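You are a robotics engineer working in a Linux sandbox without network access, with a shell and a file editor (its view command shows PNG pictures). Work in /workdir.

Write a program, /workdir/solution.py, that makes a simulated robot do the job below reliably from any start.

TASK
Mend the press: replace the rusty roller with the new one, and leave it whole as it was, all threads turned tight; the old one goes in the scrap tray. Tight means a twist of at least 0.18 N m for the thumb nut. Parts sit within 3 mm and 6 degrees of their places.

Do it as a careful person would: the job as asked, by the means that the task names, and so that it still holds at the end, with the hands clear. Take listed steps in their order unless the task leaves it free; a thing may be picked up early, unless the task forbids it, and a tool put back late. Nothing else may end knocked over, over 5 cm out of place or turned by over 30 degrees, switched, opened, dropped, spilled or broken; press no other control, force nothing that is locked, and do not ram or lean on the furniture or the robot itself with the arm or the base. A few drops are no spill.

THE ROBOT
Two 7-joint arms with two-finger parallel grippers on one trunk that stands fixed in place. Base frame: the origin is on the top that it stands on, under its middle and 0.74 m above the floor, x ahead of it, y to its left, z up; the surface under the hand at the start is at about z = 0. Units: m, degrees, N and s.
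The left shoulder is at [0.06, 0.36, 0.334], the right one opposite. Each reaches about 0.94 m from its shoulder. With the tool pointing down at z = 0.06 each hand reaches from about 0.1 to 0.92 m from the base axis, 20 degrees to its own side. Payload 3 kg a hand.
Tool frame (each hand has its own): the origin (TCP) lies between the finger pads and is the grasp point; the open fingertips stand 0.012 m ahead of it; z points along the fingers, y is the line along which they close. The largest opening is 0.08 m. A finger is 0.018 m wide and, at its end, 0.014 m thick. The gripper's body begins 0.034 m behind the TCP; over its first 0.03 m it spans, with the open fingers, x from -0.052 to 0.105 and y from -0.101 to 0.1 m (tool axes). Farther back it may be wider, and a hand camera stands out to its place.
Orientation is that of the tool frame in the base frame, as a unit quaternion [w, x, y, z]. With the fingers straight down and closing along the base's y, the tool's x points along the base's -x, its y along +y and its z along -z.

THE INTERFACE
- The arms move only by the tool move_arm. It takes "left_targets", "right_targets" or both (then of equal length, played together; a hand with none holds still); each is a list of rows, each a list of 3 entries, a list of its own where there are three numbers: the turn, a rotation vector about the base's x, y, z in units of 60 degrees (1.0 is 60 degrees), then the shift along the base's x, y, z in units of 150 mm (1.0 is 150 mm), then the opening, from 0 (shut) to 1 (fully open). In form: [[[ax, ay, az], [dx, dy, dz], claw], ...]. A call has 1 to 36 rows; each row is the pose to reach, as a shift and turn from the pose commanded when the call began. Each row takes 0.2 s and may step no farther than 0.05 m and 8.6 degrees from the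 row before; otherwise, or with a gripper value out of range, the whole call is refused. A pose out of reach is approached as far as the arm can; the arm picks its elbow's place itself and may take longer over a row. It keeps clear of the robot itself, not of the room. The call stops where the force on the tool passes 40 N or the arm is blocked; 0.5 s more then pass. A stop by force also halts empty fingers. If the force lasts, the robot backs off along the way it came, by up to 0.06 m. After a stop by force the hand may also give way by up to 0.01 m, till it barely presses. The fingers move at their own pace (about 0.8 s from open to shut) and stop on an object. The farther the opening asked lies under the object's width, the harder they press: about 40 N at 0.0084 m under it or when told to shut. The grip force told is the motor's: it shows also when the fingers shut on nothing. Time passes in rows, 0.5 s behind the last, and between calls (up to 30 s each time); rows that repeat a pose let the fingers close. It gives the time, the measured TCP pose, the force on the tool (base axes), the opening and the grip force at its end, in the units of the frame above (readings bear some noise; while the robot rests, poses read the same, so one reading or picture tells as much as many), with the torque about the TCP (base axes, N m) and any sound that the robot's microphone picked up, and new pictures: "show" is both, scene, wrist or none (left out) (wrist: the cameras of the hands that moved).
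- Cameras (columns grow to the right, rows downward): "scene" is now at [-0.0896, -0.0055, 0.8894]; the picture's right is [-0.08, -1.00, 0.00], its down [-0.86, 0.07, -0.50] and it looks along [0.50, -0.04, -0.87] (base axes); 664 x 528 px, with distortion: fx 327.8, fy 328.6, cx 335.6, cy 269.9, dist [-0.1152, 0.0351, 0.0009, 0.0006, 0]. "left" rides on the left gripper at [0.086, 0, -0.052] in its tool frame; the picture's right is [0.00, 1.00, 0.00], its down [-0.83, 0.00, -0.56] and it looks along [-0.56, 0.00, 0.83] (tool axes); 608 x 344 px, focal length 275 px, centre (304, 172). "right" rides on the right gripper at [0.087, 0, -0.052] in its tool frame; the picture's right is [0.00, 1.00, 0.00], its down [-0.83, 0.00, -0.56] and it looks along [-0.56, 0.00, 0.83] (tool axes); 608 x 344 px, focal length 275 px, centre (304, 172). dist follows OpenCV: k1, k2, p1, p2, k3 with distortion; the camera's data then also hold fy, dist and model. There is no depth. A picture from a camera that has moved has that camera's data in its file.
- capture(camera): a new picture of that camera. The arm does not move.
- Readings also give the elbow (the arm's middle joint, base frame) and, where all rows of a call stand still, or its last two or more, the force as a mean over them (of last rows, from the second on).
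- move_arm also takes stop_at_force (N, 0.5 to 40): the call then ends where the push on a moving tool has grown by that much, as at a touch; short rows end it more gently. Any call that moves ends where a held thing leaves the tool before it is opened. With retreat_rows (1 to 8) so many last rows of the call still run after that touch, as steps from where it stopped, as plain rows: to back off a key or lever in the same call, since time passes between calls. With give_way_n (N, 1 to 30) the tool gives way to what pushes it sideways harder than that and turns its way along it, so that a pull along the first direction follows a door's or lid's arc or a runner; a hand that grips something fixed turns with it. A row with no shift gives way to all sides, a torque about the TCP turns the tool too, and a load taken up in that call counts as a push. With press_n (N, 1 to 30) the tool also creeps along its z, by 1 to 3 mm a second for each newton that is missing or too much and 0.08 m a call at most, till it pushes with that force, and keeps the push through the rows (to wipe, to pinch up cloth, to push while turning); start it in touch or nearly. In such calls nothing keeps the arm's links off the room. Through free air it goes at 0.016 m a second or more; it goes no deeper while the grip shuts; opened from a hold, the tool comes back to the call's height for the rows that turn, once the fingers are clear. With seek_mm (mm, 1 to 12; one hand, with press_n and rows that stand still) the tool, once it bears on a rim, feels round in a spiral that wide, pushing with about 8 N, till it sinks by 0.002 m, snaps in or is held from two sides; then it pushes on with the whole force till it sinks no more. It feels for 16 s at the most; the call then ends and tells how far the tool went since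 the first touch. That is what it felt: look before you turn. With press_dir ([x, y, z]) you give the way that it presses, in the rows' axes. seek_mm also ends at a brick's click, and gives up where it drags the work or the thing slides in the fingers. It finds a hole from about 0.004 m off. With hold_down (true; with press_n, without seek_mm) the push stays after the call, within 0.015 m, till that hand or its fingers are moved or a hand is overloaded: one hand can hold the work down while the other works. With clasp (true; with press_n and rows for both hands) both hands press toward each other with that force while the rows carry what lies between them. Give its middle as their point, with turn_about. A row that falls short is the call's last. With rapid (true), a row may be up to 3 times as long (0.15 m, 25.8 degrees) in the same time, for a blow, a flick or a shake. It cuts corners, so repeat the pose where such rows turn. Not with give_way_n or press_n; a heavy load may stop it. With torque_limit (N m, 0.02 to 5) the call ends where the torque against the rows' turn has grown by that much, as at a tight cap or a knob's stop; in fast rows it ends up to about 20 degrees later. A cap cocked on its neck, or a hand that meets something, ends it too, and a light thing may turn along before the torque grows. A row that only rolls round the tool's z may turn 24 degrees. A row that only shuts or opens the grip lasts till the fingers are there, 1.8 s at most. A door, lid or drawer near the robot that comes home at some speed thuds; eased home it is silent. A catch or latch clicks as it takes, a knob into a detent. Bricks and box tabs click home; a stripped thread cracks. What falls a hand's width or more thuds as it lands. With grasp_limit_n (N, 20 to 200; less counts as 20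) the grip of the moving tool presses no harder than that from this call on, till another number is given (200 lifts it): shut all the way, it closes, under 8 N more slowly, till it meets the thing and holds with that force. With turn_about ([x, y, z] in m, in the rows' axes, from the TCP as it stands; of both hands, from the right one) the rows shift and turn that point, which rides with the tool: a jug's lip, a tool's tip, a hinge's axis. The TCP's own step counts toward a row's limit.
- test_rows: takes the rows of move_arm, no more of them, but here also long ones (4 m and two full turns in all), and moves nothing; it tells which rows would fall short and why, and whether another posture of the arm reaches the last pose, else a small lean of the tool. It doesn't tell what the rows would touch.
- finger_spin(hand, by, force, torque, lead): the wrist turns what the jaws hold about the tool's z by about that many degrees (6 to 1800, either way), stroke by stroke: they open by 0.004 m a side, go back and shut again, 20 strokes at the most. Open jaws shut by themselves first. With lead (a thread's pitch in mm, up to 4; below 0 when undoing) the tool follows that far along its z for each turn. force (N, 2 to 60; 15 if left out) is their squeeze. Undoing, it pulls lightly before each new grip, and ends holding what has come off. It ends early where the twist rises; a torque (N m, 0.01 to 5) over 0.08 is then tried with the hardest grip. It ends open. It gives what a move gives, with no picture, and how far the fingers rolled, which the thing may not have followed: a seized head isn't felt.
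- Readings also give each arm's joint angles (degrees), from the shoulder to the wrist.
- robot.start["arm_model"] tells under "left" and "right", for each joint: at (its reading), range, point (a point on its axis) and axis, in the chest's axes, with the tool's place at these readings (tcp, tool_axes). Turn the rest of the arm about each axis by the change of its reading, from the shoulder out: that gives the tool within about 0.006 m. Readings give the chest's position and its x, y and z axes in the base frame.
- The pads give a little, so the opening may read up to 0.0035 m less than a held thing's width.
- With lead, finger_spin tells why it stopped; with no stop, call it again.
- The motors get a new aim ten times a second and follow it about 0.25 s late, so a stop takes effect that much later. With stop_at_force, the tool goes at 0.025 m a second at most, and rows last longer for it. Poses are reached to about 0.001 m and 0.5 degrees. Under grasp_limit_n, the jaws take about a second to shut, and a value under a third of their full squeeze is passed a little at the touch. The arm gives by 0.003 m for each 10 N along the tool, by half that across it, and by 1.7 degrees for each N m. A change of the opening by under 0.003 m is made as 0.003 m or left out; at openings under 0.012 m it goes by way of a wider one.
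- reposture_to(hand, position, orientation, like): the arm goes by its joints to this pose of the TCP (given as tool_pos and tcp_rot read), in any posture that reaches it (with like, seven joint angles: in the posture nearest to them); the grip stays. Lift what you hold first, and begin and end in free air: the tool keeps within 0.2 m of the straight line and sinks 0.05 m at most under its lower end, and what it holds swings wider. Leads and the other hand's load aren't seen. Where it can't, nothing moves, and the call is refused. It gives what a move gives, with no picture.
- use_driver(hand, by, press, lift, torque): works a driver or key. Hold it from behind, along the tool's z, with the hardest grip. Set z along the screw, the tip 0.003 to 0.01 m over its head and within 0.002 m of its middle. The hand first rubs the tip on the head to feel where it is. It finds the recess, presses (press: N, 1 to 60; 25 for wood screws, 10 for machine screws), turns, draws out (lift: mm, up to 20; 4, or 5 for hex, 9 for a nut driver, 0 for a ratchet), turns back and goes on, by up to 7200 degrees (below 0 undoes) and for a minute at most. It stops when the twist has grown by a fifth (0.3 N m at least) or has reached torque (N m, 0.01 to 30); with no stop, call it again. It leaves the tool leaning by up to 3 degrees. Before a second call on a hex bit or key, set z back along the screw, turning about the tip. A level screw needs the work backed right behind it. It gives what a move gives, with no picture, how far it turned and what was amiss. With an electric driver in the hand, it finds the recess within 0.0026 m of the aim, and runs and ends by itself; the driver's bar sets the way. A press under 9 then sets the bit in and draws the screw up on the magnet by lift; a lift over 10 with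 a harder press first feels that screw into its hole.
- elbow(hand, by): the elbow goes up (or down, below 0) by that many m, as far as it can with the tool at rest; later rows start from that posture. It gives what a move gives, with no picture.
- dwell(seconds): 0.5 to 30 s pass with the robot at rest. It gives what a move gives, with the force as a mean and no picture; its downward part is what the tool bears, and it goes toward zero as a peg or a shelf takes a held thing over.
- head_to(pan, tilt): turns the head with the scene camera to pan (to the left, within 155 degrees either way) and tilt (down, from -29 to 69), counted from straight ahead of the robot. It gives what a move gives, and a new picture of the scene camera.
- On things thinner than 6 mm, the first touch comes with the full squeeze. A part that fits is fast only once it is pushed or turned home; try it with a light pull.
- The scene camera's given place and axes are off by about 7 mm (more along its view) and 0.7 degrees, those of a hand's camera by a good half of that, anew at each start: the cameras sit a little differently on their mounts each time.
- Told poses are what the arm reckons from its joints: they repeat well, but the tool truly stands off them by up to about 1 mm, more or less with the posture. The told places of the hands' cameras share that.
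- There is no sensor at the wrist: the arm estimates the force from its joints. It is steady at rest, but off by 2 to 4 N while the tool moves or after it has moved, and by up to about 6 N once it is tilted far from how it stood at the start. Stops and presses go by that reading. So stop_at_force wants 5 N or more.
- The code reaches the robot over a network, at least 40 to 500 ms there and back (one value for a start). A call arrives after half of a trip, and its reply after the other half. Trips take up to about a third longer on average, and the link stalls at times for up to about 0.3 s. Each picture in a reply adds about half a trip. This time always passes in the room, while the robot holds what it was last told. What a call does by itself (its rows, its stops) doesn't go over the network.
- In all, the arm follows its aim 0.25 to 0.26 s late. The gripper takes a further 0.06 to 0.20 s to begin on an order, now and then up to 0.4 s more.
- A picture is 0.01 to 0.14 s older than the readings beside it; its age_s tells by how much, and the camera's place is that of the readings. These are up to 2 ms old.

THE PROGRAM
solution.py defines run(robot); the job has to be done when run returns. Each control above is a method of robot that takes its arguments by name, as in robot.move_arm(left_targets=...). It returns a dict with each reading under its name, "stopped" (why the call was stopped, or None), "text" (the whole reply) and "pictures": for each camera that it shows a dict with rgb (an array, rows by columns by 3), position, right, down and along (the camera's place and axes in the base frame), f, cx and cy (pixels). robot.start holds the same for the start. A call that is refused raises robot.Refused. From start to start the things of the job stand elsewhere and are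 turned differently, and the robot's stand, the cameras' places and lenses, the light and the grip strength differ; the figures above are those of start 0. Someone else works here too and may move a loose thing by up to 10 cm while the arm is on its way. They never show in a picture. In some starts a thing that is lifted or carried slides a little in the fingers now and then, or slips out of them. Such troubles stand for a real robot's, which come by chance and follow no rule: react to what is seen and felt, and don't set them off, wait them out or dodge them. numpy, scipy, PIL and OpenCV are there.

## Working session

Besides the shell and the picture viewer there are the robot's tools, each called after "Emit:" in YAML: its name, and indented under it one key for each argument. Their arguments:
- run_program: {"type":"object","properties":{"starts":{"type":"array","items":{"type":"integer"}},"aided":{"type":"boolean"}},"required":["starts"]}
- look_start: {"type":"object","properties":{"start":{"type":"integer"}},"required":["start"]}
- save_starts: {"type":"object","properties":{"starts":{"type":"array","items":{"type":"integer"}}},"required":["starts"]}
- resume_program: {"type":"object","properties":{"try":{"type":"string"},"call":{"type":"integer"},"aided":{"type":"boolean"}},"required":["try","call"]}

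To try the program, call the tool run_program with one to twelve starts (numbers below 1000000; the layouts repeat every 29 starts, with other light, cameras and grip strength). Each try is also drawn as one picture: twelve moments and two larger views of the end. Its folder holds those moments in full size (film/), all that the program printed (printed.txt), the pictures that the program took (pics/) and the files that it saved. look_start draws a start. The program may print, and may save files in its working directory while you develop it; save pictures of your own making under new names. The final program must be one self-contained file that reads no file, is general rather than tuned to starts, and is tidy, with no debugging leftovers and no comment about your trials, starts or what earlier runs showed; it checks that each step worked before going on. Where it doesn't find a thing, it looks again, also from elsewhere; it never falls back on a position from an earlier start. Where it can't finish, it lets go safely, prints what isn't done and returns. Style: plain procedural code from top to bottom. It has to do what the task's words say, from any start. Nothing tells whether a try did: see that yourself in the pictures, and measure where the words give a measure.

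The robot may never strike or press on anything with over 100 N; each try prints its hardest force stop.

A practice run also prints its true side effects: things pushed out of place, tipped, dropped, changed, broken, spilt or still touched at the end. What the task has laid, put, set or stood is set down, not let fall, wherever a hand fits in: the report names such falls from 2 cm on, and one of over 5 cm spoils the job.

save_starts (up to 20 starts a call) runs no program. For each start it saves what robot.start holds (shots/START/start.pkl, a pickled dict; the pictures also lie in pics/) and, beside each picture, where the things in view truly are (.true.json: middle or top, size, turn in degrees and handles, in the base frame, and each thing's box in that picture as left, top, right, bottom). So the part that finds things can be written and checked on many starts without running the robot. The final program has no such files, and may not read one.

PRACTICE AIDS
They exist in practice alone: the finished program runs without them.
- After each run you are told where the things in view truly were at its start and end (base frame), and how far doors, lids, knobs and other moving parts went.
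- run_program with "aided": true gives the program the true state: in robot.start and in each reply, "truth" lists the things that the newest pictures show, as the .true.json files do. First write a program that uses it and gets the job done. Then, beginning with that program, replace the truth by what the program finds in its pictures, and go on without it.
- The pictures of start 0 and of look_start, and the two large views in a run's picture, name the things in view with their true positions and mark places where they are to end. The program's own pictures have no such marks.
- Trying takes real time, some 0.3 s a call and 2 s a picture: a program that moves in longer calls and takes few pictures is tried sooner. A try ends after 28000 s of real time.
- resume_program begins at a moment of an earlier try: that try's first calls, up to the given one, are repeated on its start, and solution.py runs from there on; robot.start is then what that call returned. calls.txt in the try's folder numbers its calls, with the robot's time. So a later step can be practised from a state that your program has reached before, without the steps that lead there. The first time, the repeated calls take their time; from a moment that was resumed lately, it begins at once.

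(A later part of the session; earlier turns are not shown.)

Emit:
run_program:
  starts: [39,40,43,44,46,47,48,49,50,51,52,53]
  aided: true

```text
start 39: the program ran to its end; ended at 1199 s after 513 calls; force stops 0; side effects: press nut1 on the floor; picture: runs/024_start39/film.png
truly, at the start (base frame, m): new roller middle [0.305, -0.24, 0.025], turned -90.0 degrees; top cover middle [0.355, 0.0, 0.156], turned -90.0 degrees; press scrap top [0.44, 0.23, 0.013], turned -90.0 degrees; leaflet middle [0.618, 0.27, 0.133], turned -90.0 degrees; scrap tray middle [0.44, 0.23, 0.023], turned -90.0 degrees
truly, at the end (base frame, m): new roller middle [0.305, -0.24, 0.025], turned -90.0 degrees; top plate middle [0.355, 0.0, 0.145], turned -90.0 degrees; top cover middle [0.328, 0.188, 0.034], turned -90.0 degrees; thumb nut middle [0.375, 0.06, 0.147], turned -90.0 degrees; rusty roller middle [0.355, 0.0, 0.102], turned -90.0 degrees; press scrap top [0.44, 0.23, 0.013], turned -90.0 degrees; paint middle [0.32, -0.605, 0.025], turned -90.0 degrees; dabber middle [0.245, -0.555, 0.034], turned 90.0 degrees; woodblock middle [0.325, -0.5, 0.012], turned -85.0 degrees; tray middle [0.48, -0.55, 0.013], turned -90.0 degrees
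truly, parts that move: press crank turns from 0 (shut) to 360 (open) degrees: -0 at the start, -0 to 1.1 on the way, 1.1 at the end
Trying again: the right thumb nut slipped out of the fingers.
Trying again: the right thumb nut is nowhere to be seen.
Trying again: the right thumb nut is nowhere to be seen.
Trying again: the right thumb nut is nowhere to be seen.
Trying again: the right thumb nut is nowhere to be seen.
Trying again: the right thumb nut is nowhere to be seen.
Stopping: the right thumb nut cannot be dealt with. Not done: take off the right thumb nut; take off the left thumb nut; take off the top plate; take off the right bearing block; take off the left bearing block; put the rusty roller in the scrap tray; put on the new roller; put on the left bearing block; put on the right bearing block; put on the top plate; put on the left thumb nut; put on the right thumb nut; put on the cover; see that the rusty roller lies in the scrap tray.

start 40: the program ran to its end; ended at 2259 s after 731 calls; force stops 0; side effects: none; picture: runs/024_start40/film.png
truly, at the start (base frame, m): new roller middle [0.255, -0.29, 0.025], turned -90.0 degrees; top cover middle [0.305, -0.05, 0.156], turned -90.0 degrees; press scrap top [0.39, 0.18, 0.013], turned -90.0 degrees; leaflet middle [0.568, 0.22, 0.133], turned -90.0 degrees; scrap tray middle [0.39, 0.18, 0.023], turned -90.0 degrees; press crank middle [0.305, -0.062, 0.062], turned to -0.0 degrees (shut 0.0, open 360.0); die press frame middle [0.305, -0.05, 0.081], turned -90.0 degrees; project board middle [0.305, -0.05, 0.008], turned -90.0 degrees; tray middle [0.43, -0.6, 0.013], turned -90.0 degrees; woodblock middle [0.275, -0.55, 0.012], turned -85.0 degrees
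truly, at the end (base frame, m): new roller middle [0.305, -0.051, 0.102], turned -90.0 degrees; top plate middle [0.305, -0.05, 0.144], turned -90.0 degrees; top cover middle [0.306, -0.05, 0.156], turned -90.0 degrees; thumb nut middle [0.325, 0.01, 0.147], turned 53.0 degrees; rusty roller middle [0.39, 0.181, 0.029], turned -90.0 degrees; press scrap top [0.39, 0.18, 0.013], turned -90.0 degrees; paint middle [0.27, -0.655, 0.025], turned -90.0 degrees; woodblock middle [0.275, -0.55, 0.012], turned -85.0 degrees; tray middle [0.43, -0.6, 0.013], turned -90.0 degrees; door lever middle [0.722, 0.761, 0.281], turned to -0.0 degrees (shut 0.0, open 40.0)
truly, parts that move: press crank turns from 0 (shut) to 360 (open) degrees: -0 at the start, -0 to -0 on the way, -0 at the end; door lever turns from 0 (shut) to 40 (open) degrees: -0 at the start, -0 to -0 on the way, -0 at the end
Trying again: the right thumb nut slipped out of the fingers.
Trying again: the top plate slipped out of the fingers.
Trying again: the rusty roller slipped out of the fingers.
Trying again: the new roller slipped out of the fingers.
Trying again: the right bearing block slipped out of the fingers.
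Trying again: the top plate slipped out of the fingers.
Trying again: the left thumb nut slipped out of the fingers.
Trying again: the left thumb nut has to be set down and taken afresh.
The press is mended.

start 43: the program ran to its end; ended at 1229 s after 418 calls; force stops 0; side effects: none; picture: runs/024_start43/film.png
truly, at the start (base frame, m): new roller middle [0.255, -0.24, 0.025], turned -90.0 degrees; top cover middle [0.305, 0.0, 0.156], turned -90.0 degrees; press scrap top [0.39, 0.23, 0.013], turned -90.0 degrees; leaflet middle [0.568, 0.27, 0.133], turned -90.0 degrees; press crank middle [0.305, -0.012, 0.062], turned to -0.0 degrees (shut 0.0, open 360.0); scrap tray middle [0.39, 0.23, 0.023], turned -90.0 degrees; die press frame middle [0.305, 0.0, 0.081], turned -90.0 degrees; project board middle [0.305, 0.0, 0.008], turned -90.0 degrees
truly, at the end (base frame, m): new roller middle [0.305, -0.001, 0.102], turned -90.0 degrees; bearing block middle [0.316, 0.089, 0.019], turned 55.0 degrees; bearing block middle [0.2, 0.187, 0.02], turned -180.0 degrees; top plate middle [0.399, -0.164, 0.022], turned -90.0 degrees; top cover middle [0.279, 0.192, 0.034], turned -90.0 degrees; thumb nut middle [0.129, 0.076, 0.008], turned 46.0 degrees; thumb nut middle [0.331, -0.149, 0.017], turned 173.0 degrees; rusty roller middle [0.39, 0.23, 0.029], turned -90.0 degrees; press scrap top [0.39, 0.23, 0.013], turned -90.0 degrees; paint middle [0.27, -0.605, 0.025], turned -90.0 degrees; dabber middle [0.195, -0.555, 0.034], turned 90.0 degrees; woodblock middle [0.275, -0.5, 0.012], turned -85.0 degrees; tray middle [0.43, -0.55, 0.013], turned -90.0 degrees
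truly, parts that move: press crank turns from 0 (shut) to 360 (open) degrees: -0 at the start, -0 to -0 on the way, -0 at the end
Trying again: the right thumb nut slipped out of the fingers.
Trying again: the top plate slipped out of the fingers.
Trying again: the right bearing block slipped out of the fingers.
Trying again: the left bearing block slipped out of the fingers.
Trying again: the hand cannot get at the left bearing block.
Trying again: the hand cannot get at the left bearing block.
Trying again: the hand cannot get at the left bearing block.
Trying again: the hand cannot get at the left bearing block.
Trying again: the hand cannot get at the left bearing block.
Trying again: the hand cannot get at the left bearing block.
Trying again: the hand cannot get at the left bearing block.
Trying again: the hand cannot get at the left bearing block.
Trying again: the hand cannot get at the left bearing block.
Trying again: the hand cannot get at the left bearing block.
Trying again: the hand cannot get at the left bearing block.
Trying again: the hand cannot get at the left bearing block.
Trying again: the hand cannot get at the left bearing block.
Stopping: the left bearing block cannot be dealt with. Not done: put on the left bearing block; put on the right bearing block; put on the top plate; put on the left thumb nut; put on the right thumb nut; put on the cover; see that the rusty roller lies in the scrap tray.

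start 44: the program ran to its end; ended at 2984 s after 1446 calls; force stops 0; side effects: none; picture: runs/024_start44/film.png
truly, at the start (base frame, m): new roller middle [0.255, -0.29, 0.025], turned -90.0 degrees; top cover middle [0.305, -0.05, 0.156], turned -90.0 degrees; press scrap top [0.39, 0.18, 0.013], turned -90.0 degrees; leaflet middle [0.568, 0.22, 0.133], turned -90.0 degrees
truly, at the end (base frame, m): new roller middle [0.304, -0.05, 0.102], turned -90.0 degrees; bearing block middle [0.192, 0.077, 0.02], turned 180.0 degrees; bearing block middle [0.384, -0.324, 0.02], turned -180.0 degrees; top plate middle [0.424, -0.252, 0.022], turned -180.0 degrees; top cover middle [0.281, 0.18, 0.034], turned -90.0 degrees; thumb nut middle [0.395, -0.194, 0.017], turned 164.0 degrees; thumb nut middle [0.336, -0.203, 0.017], turned 151.0 degrees; rusty roller middle [0.39, 0.181, 0.029], turned -90.0 degrees; press scrap top [0.39, 0.18, 0.013], turned -90.0 degrees; paint middle [0.27, -0.655, 0.025], turned -90.0 degrees; woodblock middle [0.275, -0.55, 0.012], turned -85.0 degrees; tray middle [0.43, -0.6, 0.013], turned -90.0 degrees; door lever middle [0.722, 0.761, 0.281], turned to -0.0 degrees (shut 0.0, open 40.0)
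truly, parts that move: door lever turns from 0 (shut) to 40 (open) degrees: -0 at the start, -0 to -0 on the way, -0 at the end; press crank turns from 0 (shut) to 360 (open) degrees: -0 at the start, -0 to -0 on the way, -0 at the end
Trying again: the cover slipped out of the fingers.
Trying again: the left thumb nut slipped out of the fingers.
Trying again: the left bearing block slipped out of the fingers.
Trying again: the rusty roller slipped out of the fingers.
Trying again: the rusty roller has to be set down and taken afresh.
Trying again: the new roller slipped out of the fingers.
Trying again: the new roller is nowhere to be seen.
Trying again: the new roller is nowhere to be seen.
Trying again: the new roller is nowhere to be seen.
Trying again: the new roller is nowhere to be seen.
Trying again: the fingers met something on their way to the new roller.
Stopping: the new roller cannot be dealt with. Not done: put on the new roller; put on the left bearing block; put on the right bearing block; put on the top plate; put on the left thumb nut; put on the right thumb nut; put on the cover; see that the rusty roller lies in the scrap tray.

start 46: the program ran to its end; ended at 1838 s after 630 calls; force stops 0; side effects: none; picture: runs/024_start46/film.png
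truly, at the start (base frame, m): new roller middle [0.305, -0.19, 0.025], turned -90.0 degrees; top cover middle [0.355, 0.05, 0.156], turned -90.0 degrees; press scrap top [0.44, 0.28, 0.013], turned -90.0 degrees; leaflet middle [0.618, 0.32, 0.133], turned -90.0 degrees; scrap tray middle [0.44, 0.28, 0.023], turned -90.0 degrees
truly, at the end (base frame, m): new roller middle [0.355, 0.05, 0.102], turned -90.0 degrees; top plate middle [0.356, 0.05, 0.144], turned -90.0 degrees; top cover middle [0.28, 0.228, 0.034], turned -90.0 degrees; thumb nut middle [0.375, 0.11, 0.147], turned -169.0 degrees; thumb nut middle [0.451, -0.405, 0.013], turned 158.0 degrees; rusty roller middle [0.44, 0.28, 0.029], turned -90.0 degrees; press scrap top [0.44, 0.28, 0.013], turned -90.0 degrees; paint middle [0.32, -0.555, 0.025], turned -90.0 degrees; dabber middle [0.245, -0.505, 0.034], turned 90.0 degrees; woodblock middle [0.325, -0.45, 0.012], turned -85.0 degrees; tray middle [0.48, -0.5, 0.013], turned -90.0 degrees
truly, parts that move: press crank turns from 0 (shut) to 360 (open) degrees: -0 at the start, -0 to -0 on the way, -0 at the end
Trying again: the cover slipped out of the fingers.
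Trying again: the top plate slipped out of the fingers.
Trying again: the right bearing block slipped out of the fingers.
Trying again: the top plate slipped out of the fingers.
Trying again: the right thumb nut slipped out of the fingers.
Trying again: the hand cannot get at the right thumb nut.
Trying again: the hand cannot get at the right thumb nut.
Trying again: the hand cannot get at the right thumb nut.
Trying again: the hand cannot get at the right thumb nut.
Trying again: the hand cannot get at the right thumb nut.
Trying again: the hand cannot get at the right thumb nut.
Trying again: the hand cannot get at the right thumb nut.
Trying again: the hand cannot get at the right thumb nut.
Trying again: the hand cannot get at the right thumb nut.
Trying again: the hand cannot get at the right thumb nut.
Trying again: the hand cannot get at the right thumb nut.
Trying again: the hand cannot get at the right thumb nut.
Trying again: the hand cannot get at the right thumb nut.
Stopping: the right thumb nut cannot be dealt with. Not done: put on the right thumb nut; put on the cover; see that the rusty roller lies in the scrap tray.

start 47: the program ran to its end; ended at 1798 s after 550 calls; force stops 0; side effects: none; picture: runs/024_start47/film.png
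truly, at the start (base frame, m): new roller middle [0.255, -0.24, 0.025], turned -90.0 degrees; top cover middle [0.305, 0.0, 0.156], turned -90.0 degrees; press scrap top [0.39, 0.23, 0.013], turned -90.0 degrees; leaflet middle [0.568, 0.27, 0.133], turned -90.0 degrees; scrap tray middle [0.39, 0.23, 0.023], turned -90.0 degrees; press crank middle [0.305, -0.012, 0.062], turned to -0.0 degrees (shut 0.0, open 360.0); die press frame middle [0.305, 0.0, 0.081], turned -90.0 degrees; project board middle [0.305, 0.0, 0.008], turned -90.0 degrees
truly, at the end (base frame, m): new roller middle [0.305, 0.0, 0.102], turned -90.0 degrees; top plate middle [0.305, 0.0, 0.144], turned -90.0 degrees; top cover middle [0.304, 0.0, 0.156], turned -90.0 degrees; rusty roller middle [0.39, 0.231, 0.029], turned -90.0 degrees; press scrap top [0.39, 0.23, 0.013], turned -90.0 degrees; paint middle [0.27, -0.605, 0.025], turned -90.0 degrees; woodblock middle [0.275, -0.5, 0.012], turned -85.0 degrees; tray middle [0.43, -0.55, 0.013], turned -90.0 degrees
truly, parts that move: press crank turns from 0 (shut) to 360 (open) degrees: -0 at the start, -0 to -0 on the way, 0 at the end
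Trying again: the top plate slipped out of the fingers.
Trying again: the left thumb nut slipped out of the fingers.
Trying again: the cover slipped out of the fingers.
The press is mended.

start 48: the program ran to its end; ended at 1686 s after 700 calls; force stops 0; side effects: press rusty was dropped, not set down; picture: runs/024_start48/film.png
truly, at the start (base frame, m): new roller middle [0.305, -0.29, 0.025], turned -90.0 degrees; top cover middle [0.355, -0.05, 0.156], turned -90.0 degrees; press scrap top [0.44, 0.18, 0.013], turned -90.0 degrees; leaflet middle [0.618, 0.22, 0.133], turned -90.0 degrees; press crank middle [0.355, -0.062, 0.062], turned to -0.0 degrees (shut 0.0, open 360.0); die press frame middle [0.355, -0.05, 0.081], turned -90.0 degrees; scrap tray middle [0.44, 0.18, 0.023], turned -90.0 degrees; project board middle [0.355, -0.05, 0.008], turned -90.0 degrees; tray middle [0.48, -0.6, 0.013], turned -90.0 degrees
truly, at the end (base frame, m): new roller middle [0.355, -0.051, 0.102], turned -90.0 degrees; bearing block middle [0.247, 0.188, 0.02], turned 180.0 degrees; bearing block middle [0.256, 0.139, 0.02], turned 0.0 degrees; top plate middle [0.447, -0.292, 0.022], turned -90.0 degrees; top cover middle [0.336, 0.141, 0.034], turned -90.0 degrees; thumb nut middle [0.235, 0.044, 0.017], turned -117.0 degrees; thumb nut middle [0.391, -0.203, 0.017], turned -14.0 degrees; rusty roller middle [0.436, 0.181, 0.029], turned -89.0 degrees; press scrap top [0.436, 0.181, 0.013], turned -90.0 degrees; paint middle [0.32, -0.655, 0.025], turned -90.0 degrees; dabber middle [0.245, -0.605, 0.034], turned 90.0 degrees; woodblock middle [0.325, -0.55, 0.012], turned -85.0 degrees; tray middle [0.48, -0.6, 0.013], turned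 -90.0 degrees
truly, parts that move: press crank turns from 0 (shut) to 360 (open) degrees: -0 at the start, -0 to -0 on the way, -0 at the end
Trying again: the cover slipped out of the fingers.
Trying again: the rusty roller slipped out of the fingers.
Trying again: the fingers met something on their way to the rusty roller.
Trying again: the fingers met something on their way to the rusty roller.
Trying again: the rusty roller has to be set down and taken afresh.
Trying again: the rusty roller has to be set down and taken afresh.
Trying again: the new roller slipped out of the fingers.
Trying again: the hand cannot get at the new roller.
Trying again: the hand cannot get at the new roller.
Trying again: the hand cannot get at the new roller.
Trying again: the hand cannot get at the new roller.
Trying again: the hand cannot get at the new roller.
Trying again: the hand cannot get at the new roller.
Trying again: the hand cannot get at the new roller.
Trying again: the hand cannot get at the new roller.
Trying again: the hand cannot get at the new roller.
Trying again: the hand cannot get at the new roller.
Trying again: the hand cannot get at the new roller.
Trying again: the hand cannot get at the new roller.
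Trying again: the hand cannot get at the new roller.
Stopping: the new roller cannot be dealt with. Not done: put on the new roller; put on the left bearing block; put on the right bearing block; put on the top plate; put on the left thumb nut; put on the right thumb nut; put on the cover; see that the rusty roller lies in the scrap tray.

start 49: the program ran to its end; ended at 1783 s after 565 calls; force stops 0; side effects: none; picture: runs/024_start49/film.png
truly, at the start (base frame, m): new roller middle [0.305, -0.19, 0.025], turned -90.0 degrees; top cover middle [0.355, 0.05, 0.156], turned -90.0 degrees; press scrap top [0.44, 0.28, 0.013], turned -90.0 degrees; leaflet middle [0.618, 0.32, 0.133], turned -90.0 degrees; press crank middle [0.355, 0.038, 0.062], turned to -0.0 degrees (shut 0.0, open 360.0); scrap tray middle [0.44, 0.28, 0.023], turned -90.0 degrees; die press frame middle [0.355, 0.05, 0.081], turned -90.0 degrees
truly, at the end (base frame, m): new roller middle [0.354, 0.049, 0.102], turned -91.0 degrees; top plate middle [0.354, 0.049, 0.144], turned -91.0 degrees; top cover middle [0.354, 0.05, 0.156], turned -91.0 degrees; thumb nut middle [0.375, 0.109, 0.147], turned 52.0 degrees; rusty roller middle [0.441, 0.281, 0.029], turned -90.0 degrees; press scrap top [0.44, 0.28, 0.013], turned -90.0 degrees; paint middle [0.32, -0.555, 0.025], turned -90.0 degrees; dabber middle [0.245, -0.505, 0.034], turned 90.0 degrees; woodblock middle [0.325, -0.45, 0.012], turned -85.0 degrees; tray middle [0.48, -0.5, 0.013], turned -90.0 degrees
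truly, parts that move: press crank turns from 0 (shut) to 360 (open) degrees: -0 at the start, -0 to -0 on the way, -0 at the end
Trying again: the top plate slipped out of the fingers.
Trying again: the left thumb nut slipped out of the fingers.
Trying again: the left thumb nut has to be set down and taken afresh.
The press is mended.

start 50: the program ran to its end; ended at 2929 s after 1214 calls; force stops 0; side effects: none; picture: runs/024_start50/film.png
truly, at the start (base frame, m): new roller middle [0.255, -0.24, 0.025], turned -90.0 degrees; top cover middle [0.305, 0.0, 0.156], turned -90.0 degrees; press scrap top [0.39, 0.23, 0.013], turned -90.0 degrees; leaflet middle [0.568, 0.27, 0.133], turned -90.0 degrees; scrap tray middle [0.39, 0.23, 0.023], turned -90.0 degrees
truly, at the end (base frame, m): new roller middle [0.305, 0.0, 0.102], turned -90.0 degrees; bearing block middle [0.282, 0.121, 0.02], turned -90.0 degrees; bearing block middle [0.312, 0.213, 0.02], turned -180.0 degrees; top plate middle [0.4, -0.164, 0.022], turned -90.0 degrees; top cover middle [0.223, 0.18, 0.034], turned -92.0 degrees; thumb nut middle [0.305, 0.292, 0.017], turned 46.0 degrees; thumb nut middle [0.336, -0.156, 0.017], turned 166.0 degrees; rusty roller middle [0.389, 0.232, 0.029], turned -90.0 degrees; press scrap top [0.39, 0.231, 0.013], turned -90.0 degrees; paint middle [0.27, -0.605, 0.025], turned -90.0 degrees; woodblock middle [0.275, -0.5, 0.012], turned -85.0 degrees; tray middle [0.43, -0.55, 0.013], turned -90.0 degrees
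truly, parts that move: press crank turns from 0 (shut) to 360 (open) degrees: -0 at the start, -0 to -0 on the way, -0 at the end
Trying again: the cover slipped out of the fingers.
Trying again: the left thumb nut slipped out of the fingers.
Trying again: the top plate slipped out of the fingers.
Trying again: the right bearing block slipped out of the fingers.
Trying again: the left bearing block slipped out of the fingers.
Trying again: the fingers met something on their way to the left bearing block.
Trying again: the new roller slipped out of the fingers.
Trying again: the fingers met something on their way to the left bearing block.
Trying again: the fingers met something on their way to the left bearing block.
Trying again: the fingers met something on their way to the left bearing block.
Trying again: the fingers met something on their way to the left bearing block.
Trying again: the fingers met something on their way to the left bearing block.
Trying again: the fingers met something on their way to the left bearing block.
Trying again: the fingers met something on their way to the left bearing block.
Trying again: the fingers met something on their way to the left bearing block.
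Trying again: the fingers met something on their way to the left bearing block.
Trying again: the fingers met something on their way to the left bearing block.
Trying again: the fingers met something on their way to the left bearing block.
Trying again: the fingers met something on their way to the left bearing block.
Trying again: the fingers met something on their way to the left bearing block.
Trying again: the fingers met something on their way to the left bearing block.
Stopping: the left bearing block cannot be dealt with. Not done: put on the left bearing block; put on the right bearing block; put on the top plate; put on the left thumb nut; put on the right thumb nut; put on the cover; see that the rusty roller lies in the scrap tray.

start 51: the program ran to its end; ended at 586 s after 370 calls; force stops 0; side effects: none; picture: runs/024_start51/film.png
truly, at the start (base frame, m): new roller middle [0.305, -0.29, 0.025], turned -90.0 degrees; top cover middle [0.355, -0.05, 0.156], turned -90.0 degrees; press scrap top [0.44, 0.18, 0.013], turned -90.0 degrees; leaflet middle [0.618, 0.22, 0.133], turned -90.0 degrees; press crank middle [0.355, -0.062, 0.062], turned to -0.0 degrees (shut 0.0, open 360.0); die press frame middle [0.355, -0.05, 0.081], turned -90.0 degrees; scrap tray middle [0.44, 0.18, 0.023], turned -90.0 degrees
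truly, at the end (base frame, m): new roller middle [0.305, -0.29, 0.025], turned -90.0 degrees; top plate middle [0.355, -0.05, 0.145], turned -90.0 degrees; top cover middle [0.373, -0.086, 0.165], turned 66.0 degrees; thumb nut middle [0.375, 0.01, 0.147], turned -88.0 degrees; rusty roller middle [0.355, -0.05, 0.102], turned -90.0 degrees; press scrap top [0.44, 0.18, 0.013], turned -90.0 degrees; paint middle [0.32, -0.655, 0.025], turned -90.0 degrees; dabber middle [0.245, -0.605, 0.034], turned 90.0 degrees; woodblock middle [0.325, -0.55, 0.012], turned -85.0 degrees; tray middle [0.48, -0.6, 0.013], turned -90.0 degrees
truly, parts that move: press crank turns from 0 (shut) to 360 (open) degrees: -0 at the start, -0 to -0 on the way, -0 at the end
Trying again: the cover slipped out of the fingers.
Trying again: the fingers did not get the cover.
Trying again: something lies under the cover.
Trying again: something lies under the cover.
Trying again: something lies under the cover.
Trying again: something lies under the cover.
Trying again: something lies under the cover.
Trying again: something lies under the cover.
Trying again: something lies under the cover.
Trying again: something lies under the cover.
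Trying again: something lies under the cover.
Trying again: something lies under the cover.
Trying again: something lies under the cover.
Trying again: something lies under the cover.
Stopping: the cover cannot be dealt with. Not done: take off the cover; take off the right thumb nut; take off the left thumb nut; take off the top plate; take off the right bearing block; take off the left bearing block; put the rusty roller in the scrap tray; put on the new roller; put on the left bearing block; put on the right bearing block; put on the top plate; put on the left thumb nut; put on the right thumb nut; put on the cover; see that the rusty roller lies in the scrap tray.

start 52: the program ran to its end; ended at 2056 s after 712 calls; force stops 0; side effects: none; picture: runs/024_start52/film.png
truly, at the start (base frame, m): new roller middle [0.305, -0.19, 0.025], turned -90.0 degrees; top cover middle [0.355, 0.05, 0.156], turned -90.0 degrees; press scrap top [0.44, 0.28, 0.013], turned -90.0 degrees; leaflet middle [0.618, 0.32, 0.133], turned -90.0 degrees; scrap tray middle [0.44, 0.28, 0.023], turned -90.0 degrees; press crank middle [0.355, 0.038, 0.062], turned to -0.0 degrees (shut 0.0, open 360.0); die press frame middle [0.355, 0.05, 0.081], turned -90.0 degrees
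truly, at the end (base frame, m): top plate middle [0.355, 0.05, 0.144], turned -90.0 degrees; top cover middle [0.355, 0.049, 0.156], turned -90.0 degrees; thumb nut middle [0.374, 0.11, 0.147], turned -50.0 degrees; rusty roller middle [0.44, 0.28, 0.029], turned -90.0 degrees; press scrap top [0.44, 0.28, 0.013], turned -90.0 degrees; paint middle [0.32, -0.555, 0.025], turned -90.0 degrees; dabber middle [0.245, -0.505, 0.034], turned 90.0 degrees; woodblock middle [0.325, -0.45, 0.012], turned -85.0 degrees; tray middle [0.48, -0.5, 0.013], turned -90.0 degrees
truly, parts that move: press crank turns from 0 (shut) to 360 (open) degrees: -0 at the start, -0 to -0 on the way, 0 at the end
Trying again: the left thumb nut slipped out of the fingers.
Trying again: the right bearing block slipped out of the fingers.
Trying again: the right bearing block has to be set down and taken afresh.
Trying again: the left thumb nut has to be set down and taken afresh.
Trying again: the left thumb nut has to be set down and taken afresh.
Trying again: the left thumb nut has to be set down and taken afresh.
Trying again: something lies under the left thumb nut.
Trying again: the cover slipped out of the fingers.
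The press is mended.

start 53: the program ran to its end; ended at 1736 s after 702 calls; force stops 0; side effects: none; picture: runs/024_start53/film.png
truly, at the start (base frame, m): new roller middle [0.255, -0.24, 0.025], turned -90.0 degrees; top cover middle [0.305, 0.0, 0.156], turned -90.0 degrees; press scrap top [0.39, 0.23, 0.013], turned -90.0 degrees; leaflet middle [0.568, 0.27, 0.133], turned -90.0 degrees; tray middle [0.43, -0.55, 0.013], turned -90.0 degrees
truly, at the end (base frame, m): new roller middle [0.305, 0.001, 0.102], turned -90.0 degrees; bearing block middle [0.557, -0.179, 0.011], turned 180.0 degrees; bearing block middle [0.304, -0.156, 0.02], turned 180.0 degrees; top plate middle [0.208, 0.149, 0.022], turned -90.0 degrees; top cover middle [0.254, 0.281, 0.087], turned 157.0 degrees; thumb nut middle [0.391, -0.222, 0.017], turned 58.0 degrees; thumb nut middle [0.392, -0.187, 0.017], turned 53.0 degrees; rusty roller middle [0.389, 0.231, 0.029], turned -90.0 degrees; press scrap top [0.39, 0.23, 0.013], turned -90.0 degrees; paint middle [0.27, -0.605, 0.025], turned -90.0 degrees; dabber middle [0.195, -0.555, 0.034], turned 90.0 degrees; woodblock middle [0.275, -0.5, 0.012], turned -85.0 degrees; tray middle [0.43, -0.55, 0.013], turned -90.0 degrees
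truly, parts that move: press crank turns from 0 (shut) to 360 (open) degrees: -0 at the start, -0 to -0 on the way, -0 at the end
Trying again: the cover slipped out of the fingers.
Trying again: the fingers did not get the cover.
Trying again: the left thumb nut slipped out of the fingers.
Trying again: the rusty roller slipped out of the fingers.
Trying again: the new roller slipped out of the fingers.
Trying again: the left bearing block slipped out of the fingers.
Trying again: the left bearing block has to be set down and taken afresh.
Trying again: the left bearing block has to be set down and taken afresh.
Trying again: the arm fell short.
Trying again: the arm fell short.
Trying again: the left bearing block has to be set down and taken afresh.
Trying again: reposture_to was refused: it found no way there; nothing moved.
Trying again: reposture_to was refused: it found no way there; nothing moved.
Trying again: reposture_to was refused: it found no way there; nothing moved.
Trying again: reposture_to was refused: it found no way there; nothing moved.
Trying again: reposture_to was refused: it found no way there; nothing moved.
Trying again: reposture_to was refused: it found no way there; nothing moved.
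Trying again: reposture_to was refused: it found no way there; nothing moved.
Trying again: reposture_to was refused: it found no way there; nothing moved.
Stopping: the left bearing block cannot be dealt with. Not done: put on the left bearing block; put on the right bearing block; put on the top plate; put on the left thumb nut; put on the right thumb nut; put on the cover; see that the rusty roller lies in the scrap tray.
```

```bash
cd /workdir; tail -qn1 runs/024*/log.txt; grep -v "test:" runs/024_start43/log.txt | awk '/===== 10 /{p=1} p' | cut -c1-200 | head -24; echo; grep -v "test:" runs/024_start46/log.txt | awk '/===== 14 /{p=1} p' | cut -c1-200 | head -24; echo;  grep -v "test:" runs/024_start48/log.txt | awk '/===== 8 /{p=1} p' | cut -c1-200 | head -90
```

```text
 1199.0 #513  END real 1541 looks 101
 2258.4 #731  END real 2778 looks 147
 1229.0 #418  END real 1680 looks 72
 2983.4 #1446 END real 3373 looks 241
 1837.5 #630  END real 2315 looks 127
 1797.6 #550  END real 2358 looks 113
 1685.7 #700  END real 2056 looks 114
 1783.2 #565  END real 2406 looks 119
 2929.1 #1214 END real 3549 looks 228
  585.6 #370  END real 955 looks 61
 2055.6 #712  END real 2678 looks 143
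 1736.3 #702  END real 2177 looks 128
  934.0 #294  ===== 10 g left bearing block real 1325
  949.9 #300  there press True [304.9 -0.1 9.5|0.1 0.0 0.0] err(0.9 -0.1 0.5) yaw-90 tilt0/0 0.70 0.70 0.09 0.08
  949.9 #301  grip [-0.0 0.0 23.0|180.0 0.0 180.0] 0.021 tool [200.2 122.6 32.5|-90.3 0.4 -179.9]
  960.4 #304  there left bearing block True [200.2 122.6 9.5|90.1 -0.4 -0.1] err(0.2 -0.4 0.5) yaw-180 tilt0/0 0.84 0.84 0.84 0.84
  967.3 #307  jaws 0.0201 [200.1 122.9 32.4|-89.7 0.3 179.8] [0.0, -0.2, 1.0] [74.6, 26.9, -0.6, 135.0, 1.8, 17.8, -17.9]
  970.5 #309  hold [-1.2 0.3 23.3|179.8 3.7 179.9] err(-0.4 1.1 -0.1) yaw-179 tilt0/4 0.82
  972.9 #312  *** injected left bearing block [0.3051, 0.0598, 0.1922]
  972.9 #312  !! move_arm injected: the held thing left the tool [] [65.5, 2.7, -6.5, 137.7, 5.2, 41.7, 55.3]
  979.4 #312  XX Setback the left bearing block slipped out of the fingers
  979.4 #312  find left bearing block
  985.4 #316    search left bearing block 1 0.78 [312.6 80.3 23.1|-64.3 -51.7 -56.1] err(2.7 -0.4 7.9) yaw55 tilt90/70
 1009.6 #330    search left bearing block 3 0.79 [309.3 80.8 20.0|-38.1 -0.4 -90.4] err(0.1 0.5 0.9) yaw55 tilt90/90
 1009.6 #330    search left bearing block 3 0.80 [309.3 80.9 20.0|-38.3 -0.4 -90.7] err(0.1 0.5 0.9) yaw55 tilt90/91
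 1009.6 #330    search left bearing block 3 0.80 [309.3 80.9 20.0|-38.5 -0.4 -90.6] err(0.1 0.5 0.9) yaw55 tilt90/91
 1009.6 #330  -> [309.3 80.9 20.0|-38.5 -0.4 -90.6] err(0.1 0.5 0.9) yaw55 tilt90/91
 1029.7 #334  there press True [305.3 -0.1 9.5|0.0 0.0 0.0] err(1.3 -0.1 0.5) yaw-90 tilt0/0 0.70 0.70 0.70 0.08
 1029.7 #334  XX Setback the hand cannot get at the left bearing block
 1035.0 #336  reposture [46.7, -29.8, -0.7, 153.1, -0.7, 56.6, -52.8] [56.0, -20.6, 0.0, 136.3, -0.5, 64.4, -44.3] None
 1041.1 #340  there press True [305.5 -0.0 9.5|0.0 0.0 0.0] err(1.5 -0.0 0.5) yaw-90 tilt0/0 0.69 0.69 0.04 0.06
 1041.1 #340  XX Setback the hand cannot get at the left bearing block
 1046.6 #342  reposture [50.8, -30.0, -5.0, 153.1, -2.7, 56.8, -51.3] [54.6, -20.5, 1.2, 136.1, 0.1, 64.6, -44.9] None
 1062.4 #348  there press True [303.9 -0.1 9.5|0.3 0.0 0.0] err(-0.1 -0.1 0.5) yaw-90 tilt0/0 0.84 0.84 0.18 0.11
 1062.4 #348  XX Setback the hand cannot get at the left bearing block
 1067.9 #350  reposture [75.8, -25.1, -25.0, 147.1, -12.4, 56.5, -42.8] [56.8, -20.9, -0.8, 136.6, -0.5, 64.2, -44.7] None

 1493.1 #465  ===== 14 g right thumb nut real 1948
 1494.9 #467  reposture [8.8, 7.0, 48.8, 117.5, -6.4, 57.8, -115.4] [50.5, -8.6, 3.6, 124.1, 0.6, 64.4, -45.1] None
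 1502.2 #471  there press True [355.7 49.6 9.5|0.0 0.0 0.0] err(0.7 -0.4 0.5) yaw-90 tilt0/0 0.82 0.83 0.82 0.14
 1502.2 #472  grip [-0.0 -0.0 16.0|-90.0 0.0 180.0] 0.027 tool [392.3 -99.9 25.5|-89.7 0.4 180.0]
 1511.3 #475  there right thumb nut True [392.3 -99.7 9.5|0.6 0.0 0.4] err(-0.7 -0.8 0.5) yaw165 tilt0/0 0.96 0.97 0.96 0.97
 1518.0 #478  jaws 0.0254 [392.5 -99.5 25.0|-89.5 0.4 179.9] [0.7, 0.0, -1.2] [41.3, 21.4, -1.9, 149.5, 6.8, 9.0, -57.7]
 1520.8 #480  hold [0.5 0.1 15.6|-90.2 0.2 178.7] err(0.1 0.4 0.2) yaw165 tilt0/1 0.86
 1523.4 #483  *** injected right thumb nut [0.3399, -0.0181, 0.1883]
 1523.4 #483  !! move_arm injected: the held thing left the tool [] [51.8, -4.0, -1.3, 147.3, 1.6, 37.3, -116.2]
 1529.0 #483  XX Setback the right thumb nut slipped out of the fingers
 1529.0 #483  find right thumb nut
 1539.4 #488    search right thumb nut 1 0.18 [301.8 35.3 20.6|-112.3 -1.6 -89.2] err(-65.8 -77.7 -126.2) yaw-169 tilt0/89
 1546.6 #492    search right thumb nut 1 0.76 [395.9 247.6 20.7|44.4 -82.3 -5.2] err(14.8 132.6 -125.3) yaw-169 tilt0/82
 1575.1 #506    search right thumb nut 3 0.00 [399.8 252.5 17.4|60.7 -84.4 -21.4] err(18.6 137.4 -128.9) yaw-169 tilt0/85
 1575.1 #506    search right thumb nut 3 0.00 [399.7 253.5 15.7|68.4 -84.8 -30.4] err(18.4 138.6 -130.7) yaw-169 tilt0/85
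 1575.1 #506    search right thumb nut 3 0.00 [402.3 255.5 13.9|65.1 -84.2 -31.4] err(20.7 141.1 -132.4) yaw-169 tilt0/85
 1591.1 #510    search right thumb nut 1 0.00 [341.8 -17.8 175.4|75.2 2.0 -0.9] err(-33.3 -127.5 36.4) yaw-169 tilt0/2
 1599.2 #514    search right thumb nut 1 0.14 [518.7 491.6 9.0|-50.5 20.9 -45.2] err(149.4 383.6 -132.8) yaw-169 tilt0/49
 1606.3 #518    search right thumb nut 1 0.50 [452.4 190.6 55.3|-133.0 1.7 176.9] err(77.3 81.1 -99.7) yaw-169 tilt0/176
 1634.0 #532    search right thumb nut 3 0.00 [453.0 191.2 56.2|-131.9 1.3 177.0] err(77.8 81.6 -98.8) yaw-169 tilt0/177
 1634.0 #532    search right thumb nut 3 0.00 [452.8 191.2 56.7|-132.2 0.3 178.4] err(77.7 81.4 -98.3) yaw-169 tilt0/178
 1634.0 #532    search right thumb nut 3 0.00 [453.1 191.2 56.8|-131.1 -1.9 -179.4] err(78.0 81.0 -98.2) yaw-169 tilt0/178
 1645.1 #534    reposture [9.3, 35.9, 58.6, 91.8, -36.9, 68.7, -113.8] [49.9, -8.4, 4.2, 124.0, 0.5, 64.4, -45.3] None
 1654.1 #538    search right thumb nut 1 0.20 [529.9 283.6 13.5|146.3 88.4 -4.6] err(148.0 177.5 -133.3) yaw-169 tilt0/88

  769.4 #207  ===== 8 scrap rusty roller real 1119
  769.4 #208  grip [-0.0 -0.0 3.0|-90.0 0.0 180.0] 0.032 tool [355.6 -49.7 105.6|-90.1 0.0 -180.0]
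  777.8 #212  there press True [354.8 -50.2 9.6|0.1 0.0 0.0] err(0.8 -0.2 0.6) yaw-90 tilt0/0 0.73 0.73 0.73 0.01
  785.4 #215  jaws 0.0314 [354.9 -50.3 105.6|-90.0 0.0 179.8] [-0.6, -0.8, 1.3] [36.8, 7.0, 9.1, 151.1, -2.6, 22.1, -41.7]
  789.5 #217  hold [-0.3 -0.1 2.7|-90.2 -0.0 -180.0] err(-0.3 0.0 0.8) yaw-90 tilt11/0 0.81
  796.8 #221  there scrap tray True [439.5 180.4 9.6|0.2 0.0 0.0] err(-0.5 0.4 0.6) yaw-90 tilt0/0 0.87 0.15 0.54 0.51
  801.5 #224  hold [-0.2 -0.1 2.6|-90.2 0.0 179.8] err(0.0 0.1 0.8) yaw-90 tilt11/0 0.75
  803.0 #227  *** injected rusty roller [0.4388, 0.1806, 0.0436]
  803.0 #227  !! move_arm injected: the held thing left the tool [] [47.5, 43.4, 7.9, 100.1, -9.0, 37.0, -29.5]
  806.6 #227  XX Setback the rusty roller slipped out of the fingers
  806.6 #227  find rusty roller
  809.5 #230    SOUND ['heard: thud']
  814.1 #231    search rusty roller 1 0.78 [439.0 180.6 30.7|-4.5 2.3 0.7] err(-0.0 -0.4 1.7) yaw-94 tilt10/2
  838.8 #245    search rusty roller 3 0.80 [438.8 180.7 29.6|-4.2 0.8 0.2] err(-0.2 -0.3 0.6) yaw-94 tilt10/1
  838.8 #245  -> [438.8 180.7 29.6|-4.2 -0.2 0.1] err(-0.2 -0.3 0.6) yaw-94 tilt10/0
  852.5 #249  there press True [354.2 -49.6 9.6|0.1 0.0 0.0] err(0.2 0.4 0.6) yaw-90 tilt0/0 0.78 0.78 0.78 0.05
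  852.5 #250  grip [-0.1 11.8 3.1|-89.6 -2.0 -177.2] 0.031910922975895054 tool [439.6 192.5 32.7|-93.8 -1.9 -176.9]
  864.7 #253  there rusty roller True [438.9 180.1 29.6|-4.4 -0.2 0.1] err(-0.1 -0.9 0.6) yaw-94 tilt10/0 0.77 0.81 0.50 0.58
  875.6 #259  XX Setback the fingers met something on their way to the rusty roller
  875.6 #259  find rusty roller
  881.4 #263    search rusty roller 1 0.74 [438.9 181.9 26.9|-4.2 -0.7 1.6] err(-0.1 0.9 -2.1) yaw-94 tilt10/2
  908.8 #277    search rusty roller 3 0.80 [438.9 181.0 29.7|-4.2 -1.4 0.1] err(-0.1 -0.0 0.7) yaw-94 tilt10/1
  908.8 #277  -> [438.9 181.0 29.7|-4.2 -0.4 0.1] err(-0.1 -0.0 0.7) yaw-94 tilt10/0
  922.3 #281  there press True [354.3 -49.5 9.6|0.1 0.0 0.0] err(0.3 0.5 0.6) yaw-90 tilt0/0 0.80 0.80 0.80 0.08
  922.3 #282  grip [-0.9 6.6 6.3|-91.4 -10.1 -171.9] 0.03179754100222044 tool [438.4 187.6 36.1|-95.7 -10.0 -171.5]
  934.2 #285  there rusty roller True [439.1 180.6 29.7|-4.3 -0.4 0.1] err(0.1 -0.4 0.7) yaw-94 tilt10/0 0.82 0.81 0.46 0.46
  945.1 #291  XX Setback the fingers met something on their way to the rusty roller
  947.5 #293  reposture [25.3, 35.5, 46.7, 83.0, -36.2, 81.4, -8.1] [45.3, -22.1, 1.1, 137.5, 0.4, 64.7, -45.4] None
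  950.1 #293  find rusty roller
  956.3 #296    reposture [31.7, -65.9, -50.8, 136.5, -45.6, 95.8, -0.8] [52.0, -8.6, 2.0, 124.3, 0.4, 64.3, -45.4] None
  968.6 #300    search rusty roller 1 0.67 [437.7 181.0 28.8|-3.9 0.2 -0.3] err(0.7 0.0 -0.2) yaw-94 tilt17/0
  999.0 #315    search rusty roller 3 0.70 [437.6 181.0 29.2|-4.3 -0.3 0.1] err(0.6 -0.0 0.2) yaw-94 tilt17/0
  999.0 #315  -> [437.6 181.0 29.2|-4.3 -0.3 0.1] err(0.6 -0.0 0.2) yaw-94 tilt17/0
 1013.2 #319  there press True [354.1 -50.3 9.6|-0.2 0.0 0.0] err(0.1 -0.3 0.6) yaw-90 tilt0/0 0.79 0.80 0.80 0.04
 1013.2 #320  grip [0.0 61.8 2.0|90.0 -1.2 -179.0] 0.0145999945424923 tool [442.3 242.6 31.3|85.7 -1.3 -179.3]
 1024.5 #323  there rusty roller True [437.0 180.7 29.2|-4.4 -0.3 0.1] err(0.0 -0.3 0.2) yaw-94 tilt17/0 0.84 0.84 0.13 0.34
 1031.4 #326  jaws 0.0144 [442.2 241.8 31.3|85.5 -1.4 -179.4] [1.5, 0.1, -0.3] [29.8, 18.8, -9.3, 153.1, 11.5, 9.5, -84.9]
 1035.4 #328  hold [-61.8 0.0 0.7|90.0 1.0 178.8] err(0.4 -1.2 0.7) yaw-95 tilt13/1 0.13 0.13 0.14 0.11
 1035.4 #328  XX Setback the rusty roller has to be set down and taken afresh
 1035.4 #329  parking [248.0 -252.0 25.6|-0.2 -1.0 -0.2]
 1046.8 #333  hold [-61.8 0.0 0.7|90.0 1.0 178.8] err(-0.2 -0.3 0.5) yaw-90 tilt13/1 0.23 0.22 0.23 0.25
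 1053.1 #336  jaws 0.0234 [247.9 -191.0 27.3|89.6 -1.0 179.7] [1.2, 0.0, 0.0] [65.4, 36.0, 5.3, 117.5, -8.0, 27.8, -13.5]
 1056.5 #338  find rusty roller
 1065.2 #342    search rusty roller 1 0.87 [247.4 -252.8 24.1|-0.9 -1.6 0.5] err(-0.6 -0.8 -0.9) yaw-90 tilt11/2
 1090.8 #356    search rusty roller 3 0.88 [247.5 -252.6 24.9|-0.7 -0.7 -0.2] err(-0.5 -0.6 -0.1) yaw-90 tilt11/1
 1090.8 #356  -> [247.5 -252.6 24.9|-0.7 -0.7 -0.2] err(-0.5 -0.6 -0.1) yaw-90 tilt11/1
 1103.8 #360  there press True [354.3 -50.3 9.6|-0.2 0.0 0.0] err(0.3 -0.3 0.6) yaw-90 tilt0/0 0.79 0.78 0.16 0.26
 1103.8 #361  grip [-0.4 25.2 5.1|89.9 2.0 176.0] 0.03179538784020802 tool [247.5 -227.4 29.9|89.2 2.2 176.3]
 1115.0 #364  there rusty roller True [247.6 -252.2 24.9|-0.9 0.3 -0.2] err(-0.4 -0.2 -0.1) yaw-90 tilt11/0 0.88 0.88 0.66 0.51
 1122.0 #367  jaws 0.0314 [247.7 -226.8 30.1|89.0 2.2 176.3] [0.8, 0.4, 3.0] [70.9, 38.5, 1.3, 113.0, -8.4, 25.4, -11.4]
 1125.9 #369  hold [-25.6 -0.0 5.9|90.1 -3.9 -177.7] err(-0.7 -0.3 0.2) yaw-91 tilt11/0 0.81
 1125.9 #369  XX Setback the rusty roller has to be set down and taken afresh
 1125.9 #370  parking [584.0 -132.0 16.8|-0.4 3.9 0.3]
 1136.5 #374  hold [-25.7 0.0 6.1|90.0 -3.8 -177.7] err(-0.0 -0.1 0.2) yaw-90 tilt15/4 0.73
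 1142.7 #377  jaws 0.0403 [584.4 -106.5 21.3|89.9 2.2 179.9] [1.1, -0.4, 1.4] [42.2, 51.3, -0.8, 88.7, 3.5, 38.5, -51.2]
 1147.2 #380  there rusty roller True [589.9 -132.2 16.8|-0.0 3.9 0.3] err(-0.1 -0.2 0.8) yaw-90 tilt34/4 0.93 0.93 0.65 0.16
 1164.8 #386  there press True [353.9 -49.6 9.6|0.3 0.0 0.0] err(-0.1 0.4 0.6) yaw-90 tilt0/0 0.81 0.81 0.12 0.12
 1164.8 #387  grip [-0.0 -0.0 3.0|-90.0 0.0 180.0] 0.032 tool [589.9 -132.2 19.8|-90.1 0.3 -179.9]
 1176.4 #390  there rusty roller True [590.1 -133.2 16.8|0.2 -0.1 0.3] err(0.1 -1.2 0.8) yaw-90 tilt34/0 0.77 0.77 0.53 0.49
 1183.3 #393  jaws 0.0314 [590.8 -132.9 19.7|-89.8 0.4 -179.8] [-0.1, 0.9, 1.2] [33.2, 36.6, -9.0, 118.9, 13.4, 25.1, -76.3]
 1187.3 #395  hold [-0.9 -0.1 3.0|-90.2 0.3 179.6] err(0.3 -0.2 1.4) yaw-90 tilt34/1 0.75
 1196.6 #399  there scrap tray True [436.0 180.8 9.6|0.7 0.0 0.0] err(-0.0 -0.2 0.6) yaw-90 tilt0/0 0.85 0.62 0.12 0.53
 1201.4 #402  hold [-0.9 -0.1 3.0|-90.2 0.5 179.5] err(0.5 -0.1 1.2) yaw-89 tilt34/0 0.75
 1207.3 #405  jaws 0.0403 [436.1 180.1 33.0|-89.5 0.2 179.6] [0.4, 1.4, 0.2] [56.9, 44.1, -1.9, 100.2, 3.0, 35.7, -37.4]
 1211.7 #408  there rusty roller True [435.9 180.7 29.6|0.7 0.0 0.0] err(-0.1 -0.3 0.6) yaw-89 tilt34/0 0.86 0.83 0.54 0.54
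 1211.7 #408  ===== 9 g new roller real 1559
 1230.0 #414  there press True [354.1 -50.4 9.6|-0.2 0.0 0.0] err(0.1 -0.4 0.6) yaw-90 tilt0/0 0.80 0.80 0.80 0.13
 1230.0 #415  grip [0.0 0.0 3.0|90.0 0.0 180.0] 0.032 tool [302.2 -289.5 28.5|90.2 0.0 180.0]
 1242.3 #418  there new roller True [305.6 -289.6 25.5|-0.3 0.0 0.0] err(0.6 0.4 0.5) yaw-90 tilt11/0 0.65 0.65 0.49 0.61
 1249.1 #421  jaws 0.0314 [305.1 -289.7 28.7|89.8 0.1 -179.8] [-0.3, 0.8, 1.2] [63.8, 50.1, 6.3, 89.7, -7.2, 40.5, -16.7]
 1253.2 #423  hold [-0.5 0.0 3.3|90.2 -0.0 -179.8] err(-0.4 0.1 0.5) yaw-90 tilt12/0 0.73
 1259.7 #426  hold [-0.4 0.0 3.3|90.2 -0.0 -179.7] err(0.2 -0.5 0.7) yaw-90 tilt12/0 0.72
 1259.7 #426  there press True [354.0 -50.0 9.6|-0.7 0.0 0.0] err(-0.0 0.0 0.6) yaw-90 tilt0/0 0.71 0.72 0.09 0.10
 1261.9 #429  *** injected new roller [0.3543, -0.0499, 0.1763]
 1261.9 #429  !! move_arm injected: the held thing left the tool [] [46.9, 6.5, 7.4, 136.3, -1.6, 36.8, -35.1]
 1265.5 #429  XX Setback the new roller slipped out of the fingers
 1265.5 #429  find new roller
 1273.5 #432    reposture [9.3, -46.7, -41.3, 138.8, -28.9, 81.1, -17.2] [45.7, -22.2, 0.8, 137.7, 0.0, 64.5, -45.0] None
 1282.9 #436    search new roller 1 0.52 [521.9 57.7 32.7|-163.2 -1.4 -21.9] err(166.9 108.7 -69.3) yaw-90 tilt11/22
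 1304.1 #449    search new roller 3 0.41 [530.7 77.0 23.2|1.2 18.1 1.8] err(175.7 128.0 -78.8) yaw-90 tilt11/18
 1312.4 #452    search new roller 1 0.28 [568.5 33.8 17.5|-111.7 -1.5 2.1] err(213.5 84.8 -84.5) yaw-90 tilt11/3
 1329.0 #461    search new roller 2 0.49 [530.8 71.8 36.2|-4.2 21.0 -6.3] err(175.8 122.8 -65.8) yaw-90 tilt11/22
 1340.2 #465    search new roller 1 0.21 [98.0 -322.3 15.8|37.7 -1.2 1.7] err(-257.0 -271.3 -86.2) yaw-90 tilt11/2
 1356.2 #510    reposture [24.4, -43.9, 4.2, 164.3, -20.1, 58.0, -87.9] [45.3, -21.9, 1.2, 137.4, 0.3, 64.8, -45.0] None
 1364.7 #514    search new roller 1 0.56 [532.5 95.4 18.2|179.6 0.9 0.9] err(177.5 146.4 -83.8) yaw-90 tilt11/1
 1386.2 #527    search new roller 3 0.42 [536.4 72.5 12.4|179.5 -1.4 0.9] err(181.4 123.5 -89.6) yaw-90 tilt11/2
 1396.5 #531    search new roller 1 0.59 [15.4 -285.8 17.5|101.2 -0.1 0.1] err(-339.6 -234.8 -84.5) yaw-90 tilt11/0
 1411.2 #574    reposture [46.4, -28.6, 23.1, 148.6, -3.2, 72.2, -43.2] [45.5, -22.1, 0.8, 137.6, 0.4, 64.4, -45.1] None
 1419.5 #578    search new roller 1 0.36 [558.9 49.1 14.2|131.6 1.3 0.0] err(203.9 100.1 -87.8) yaw-90 tilt11/1
 1438.6 #588    search new roller 2 0.52 [536.2 72.5 12.9|-0.8 1.9 -1.1] err(181.2 123.5 -89.1) yaw-90 tilt11/2
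```

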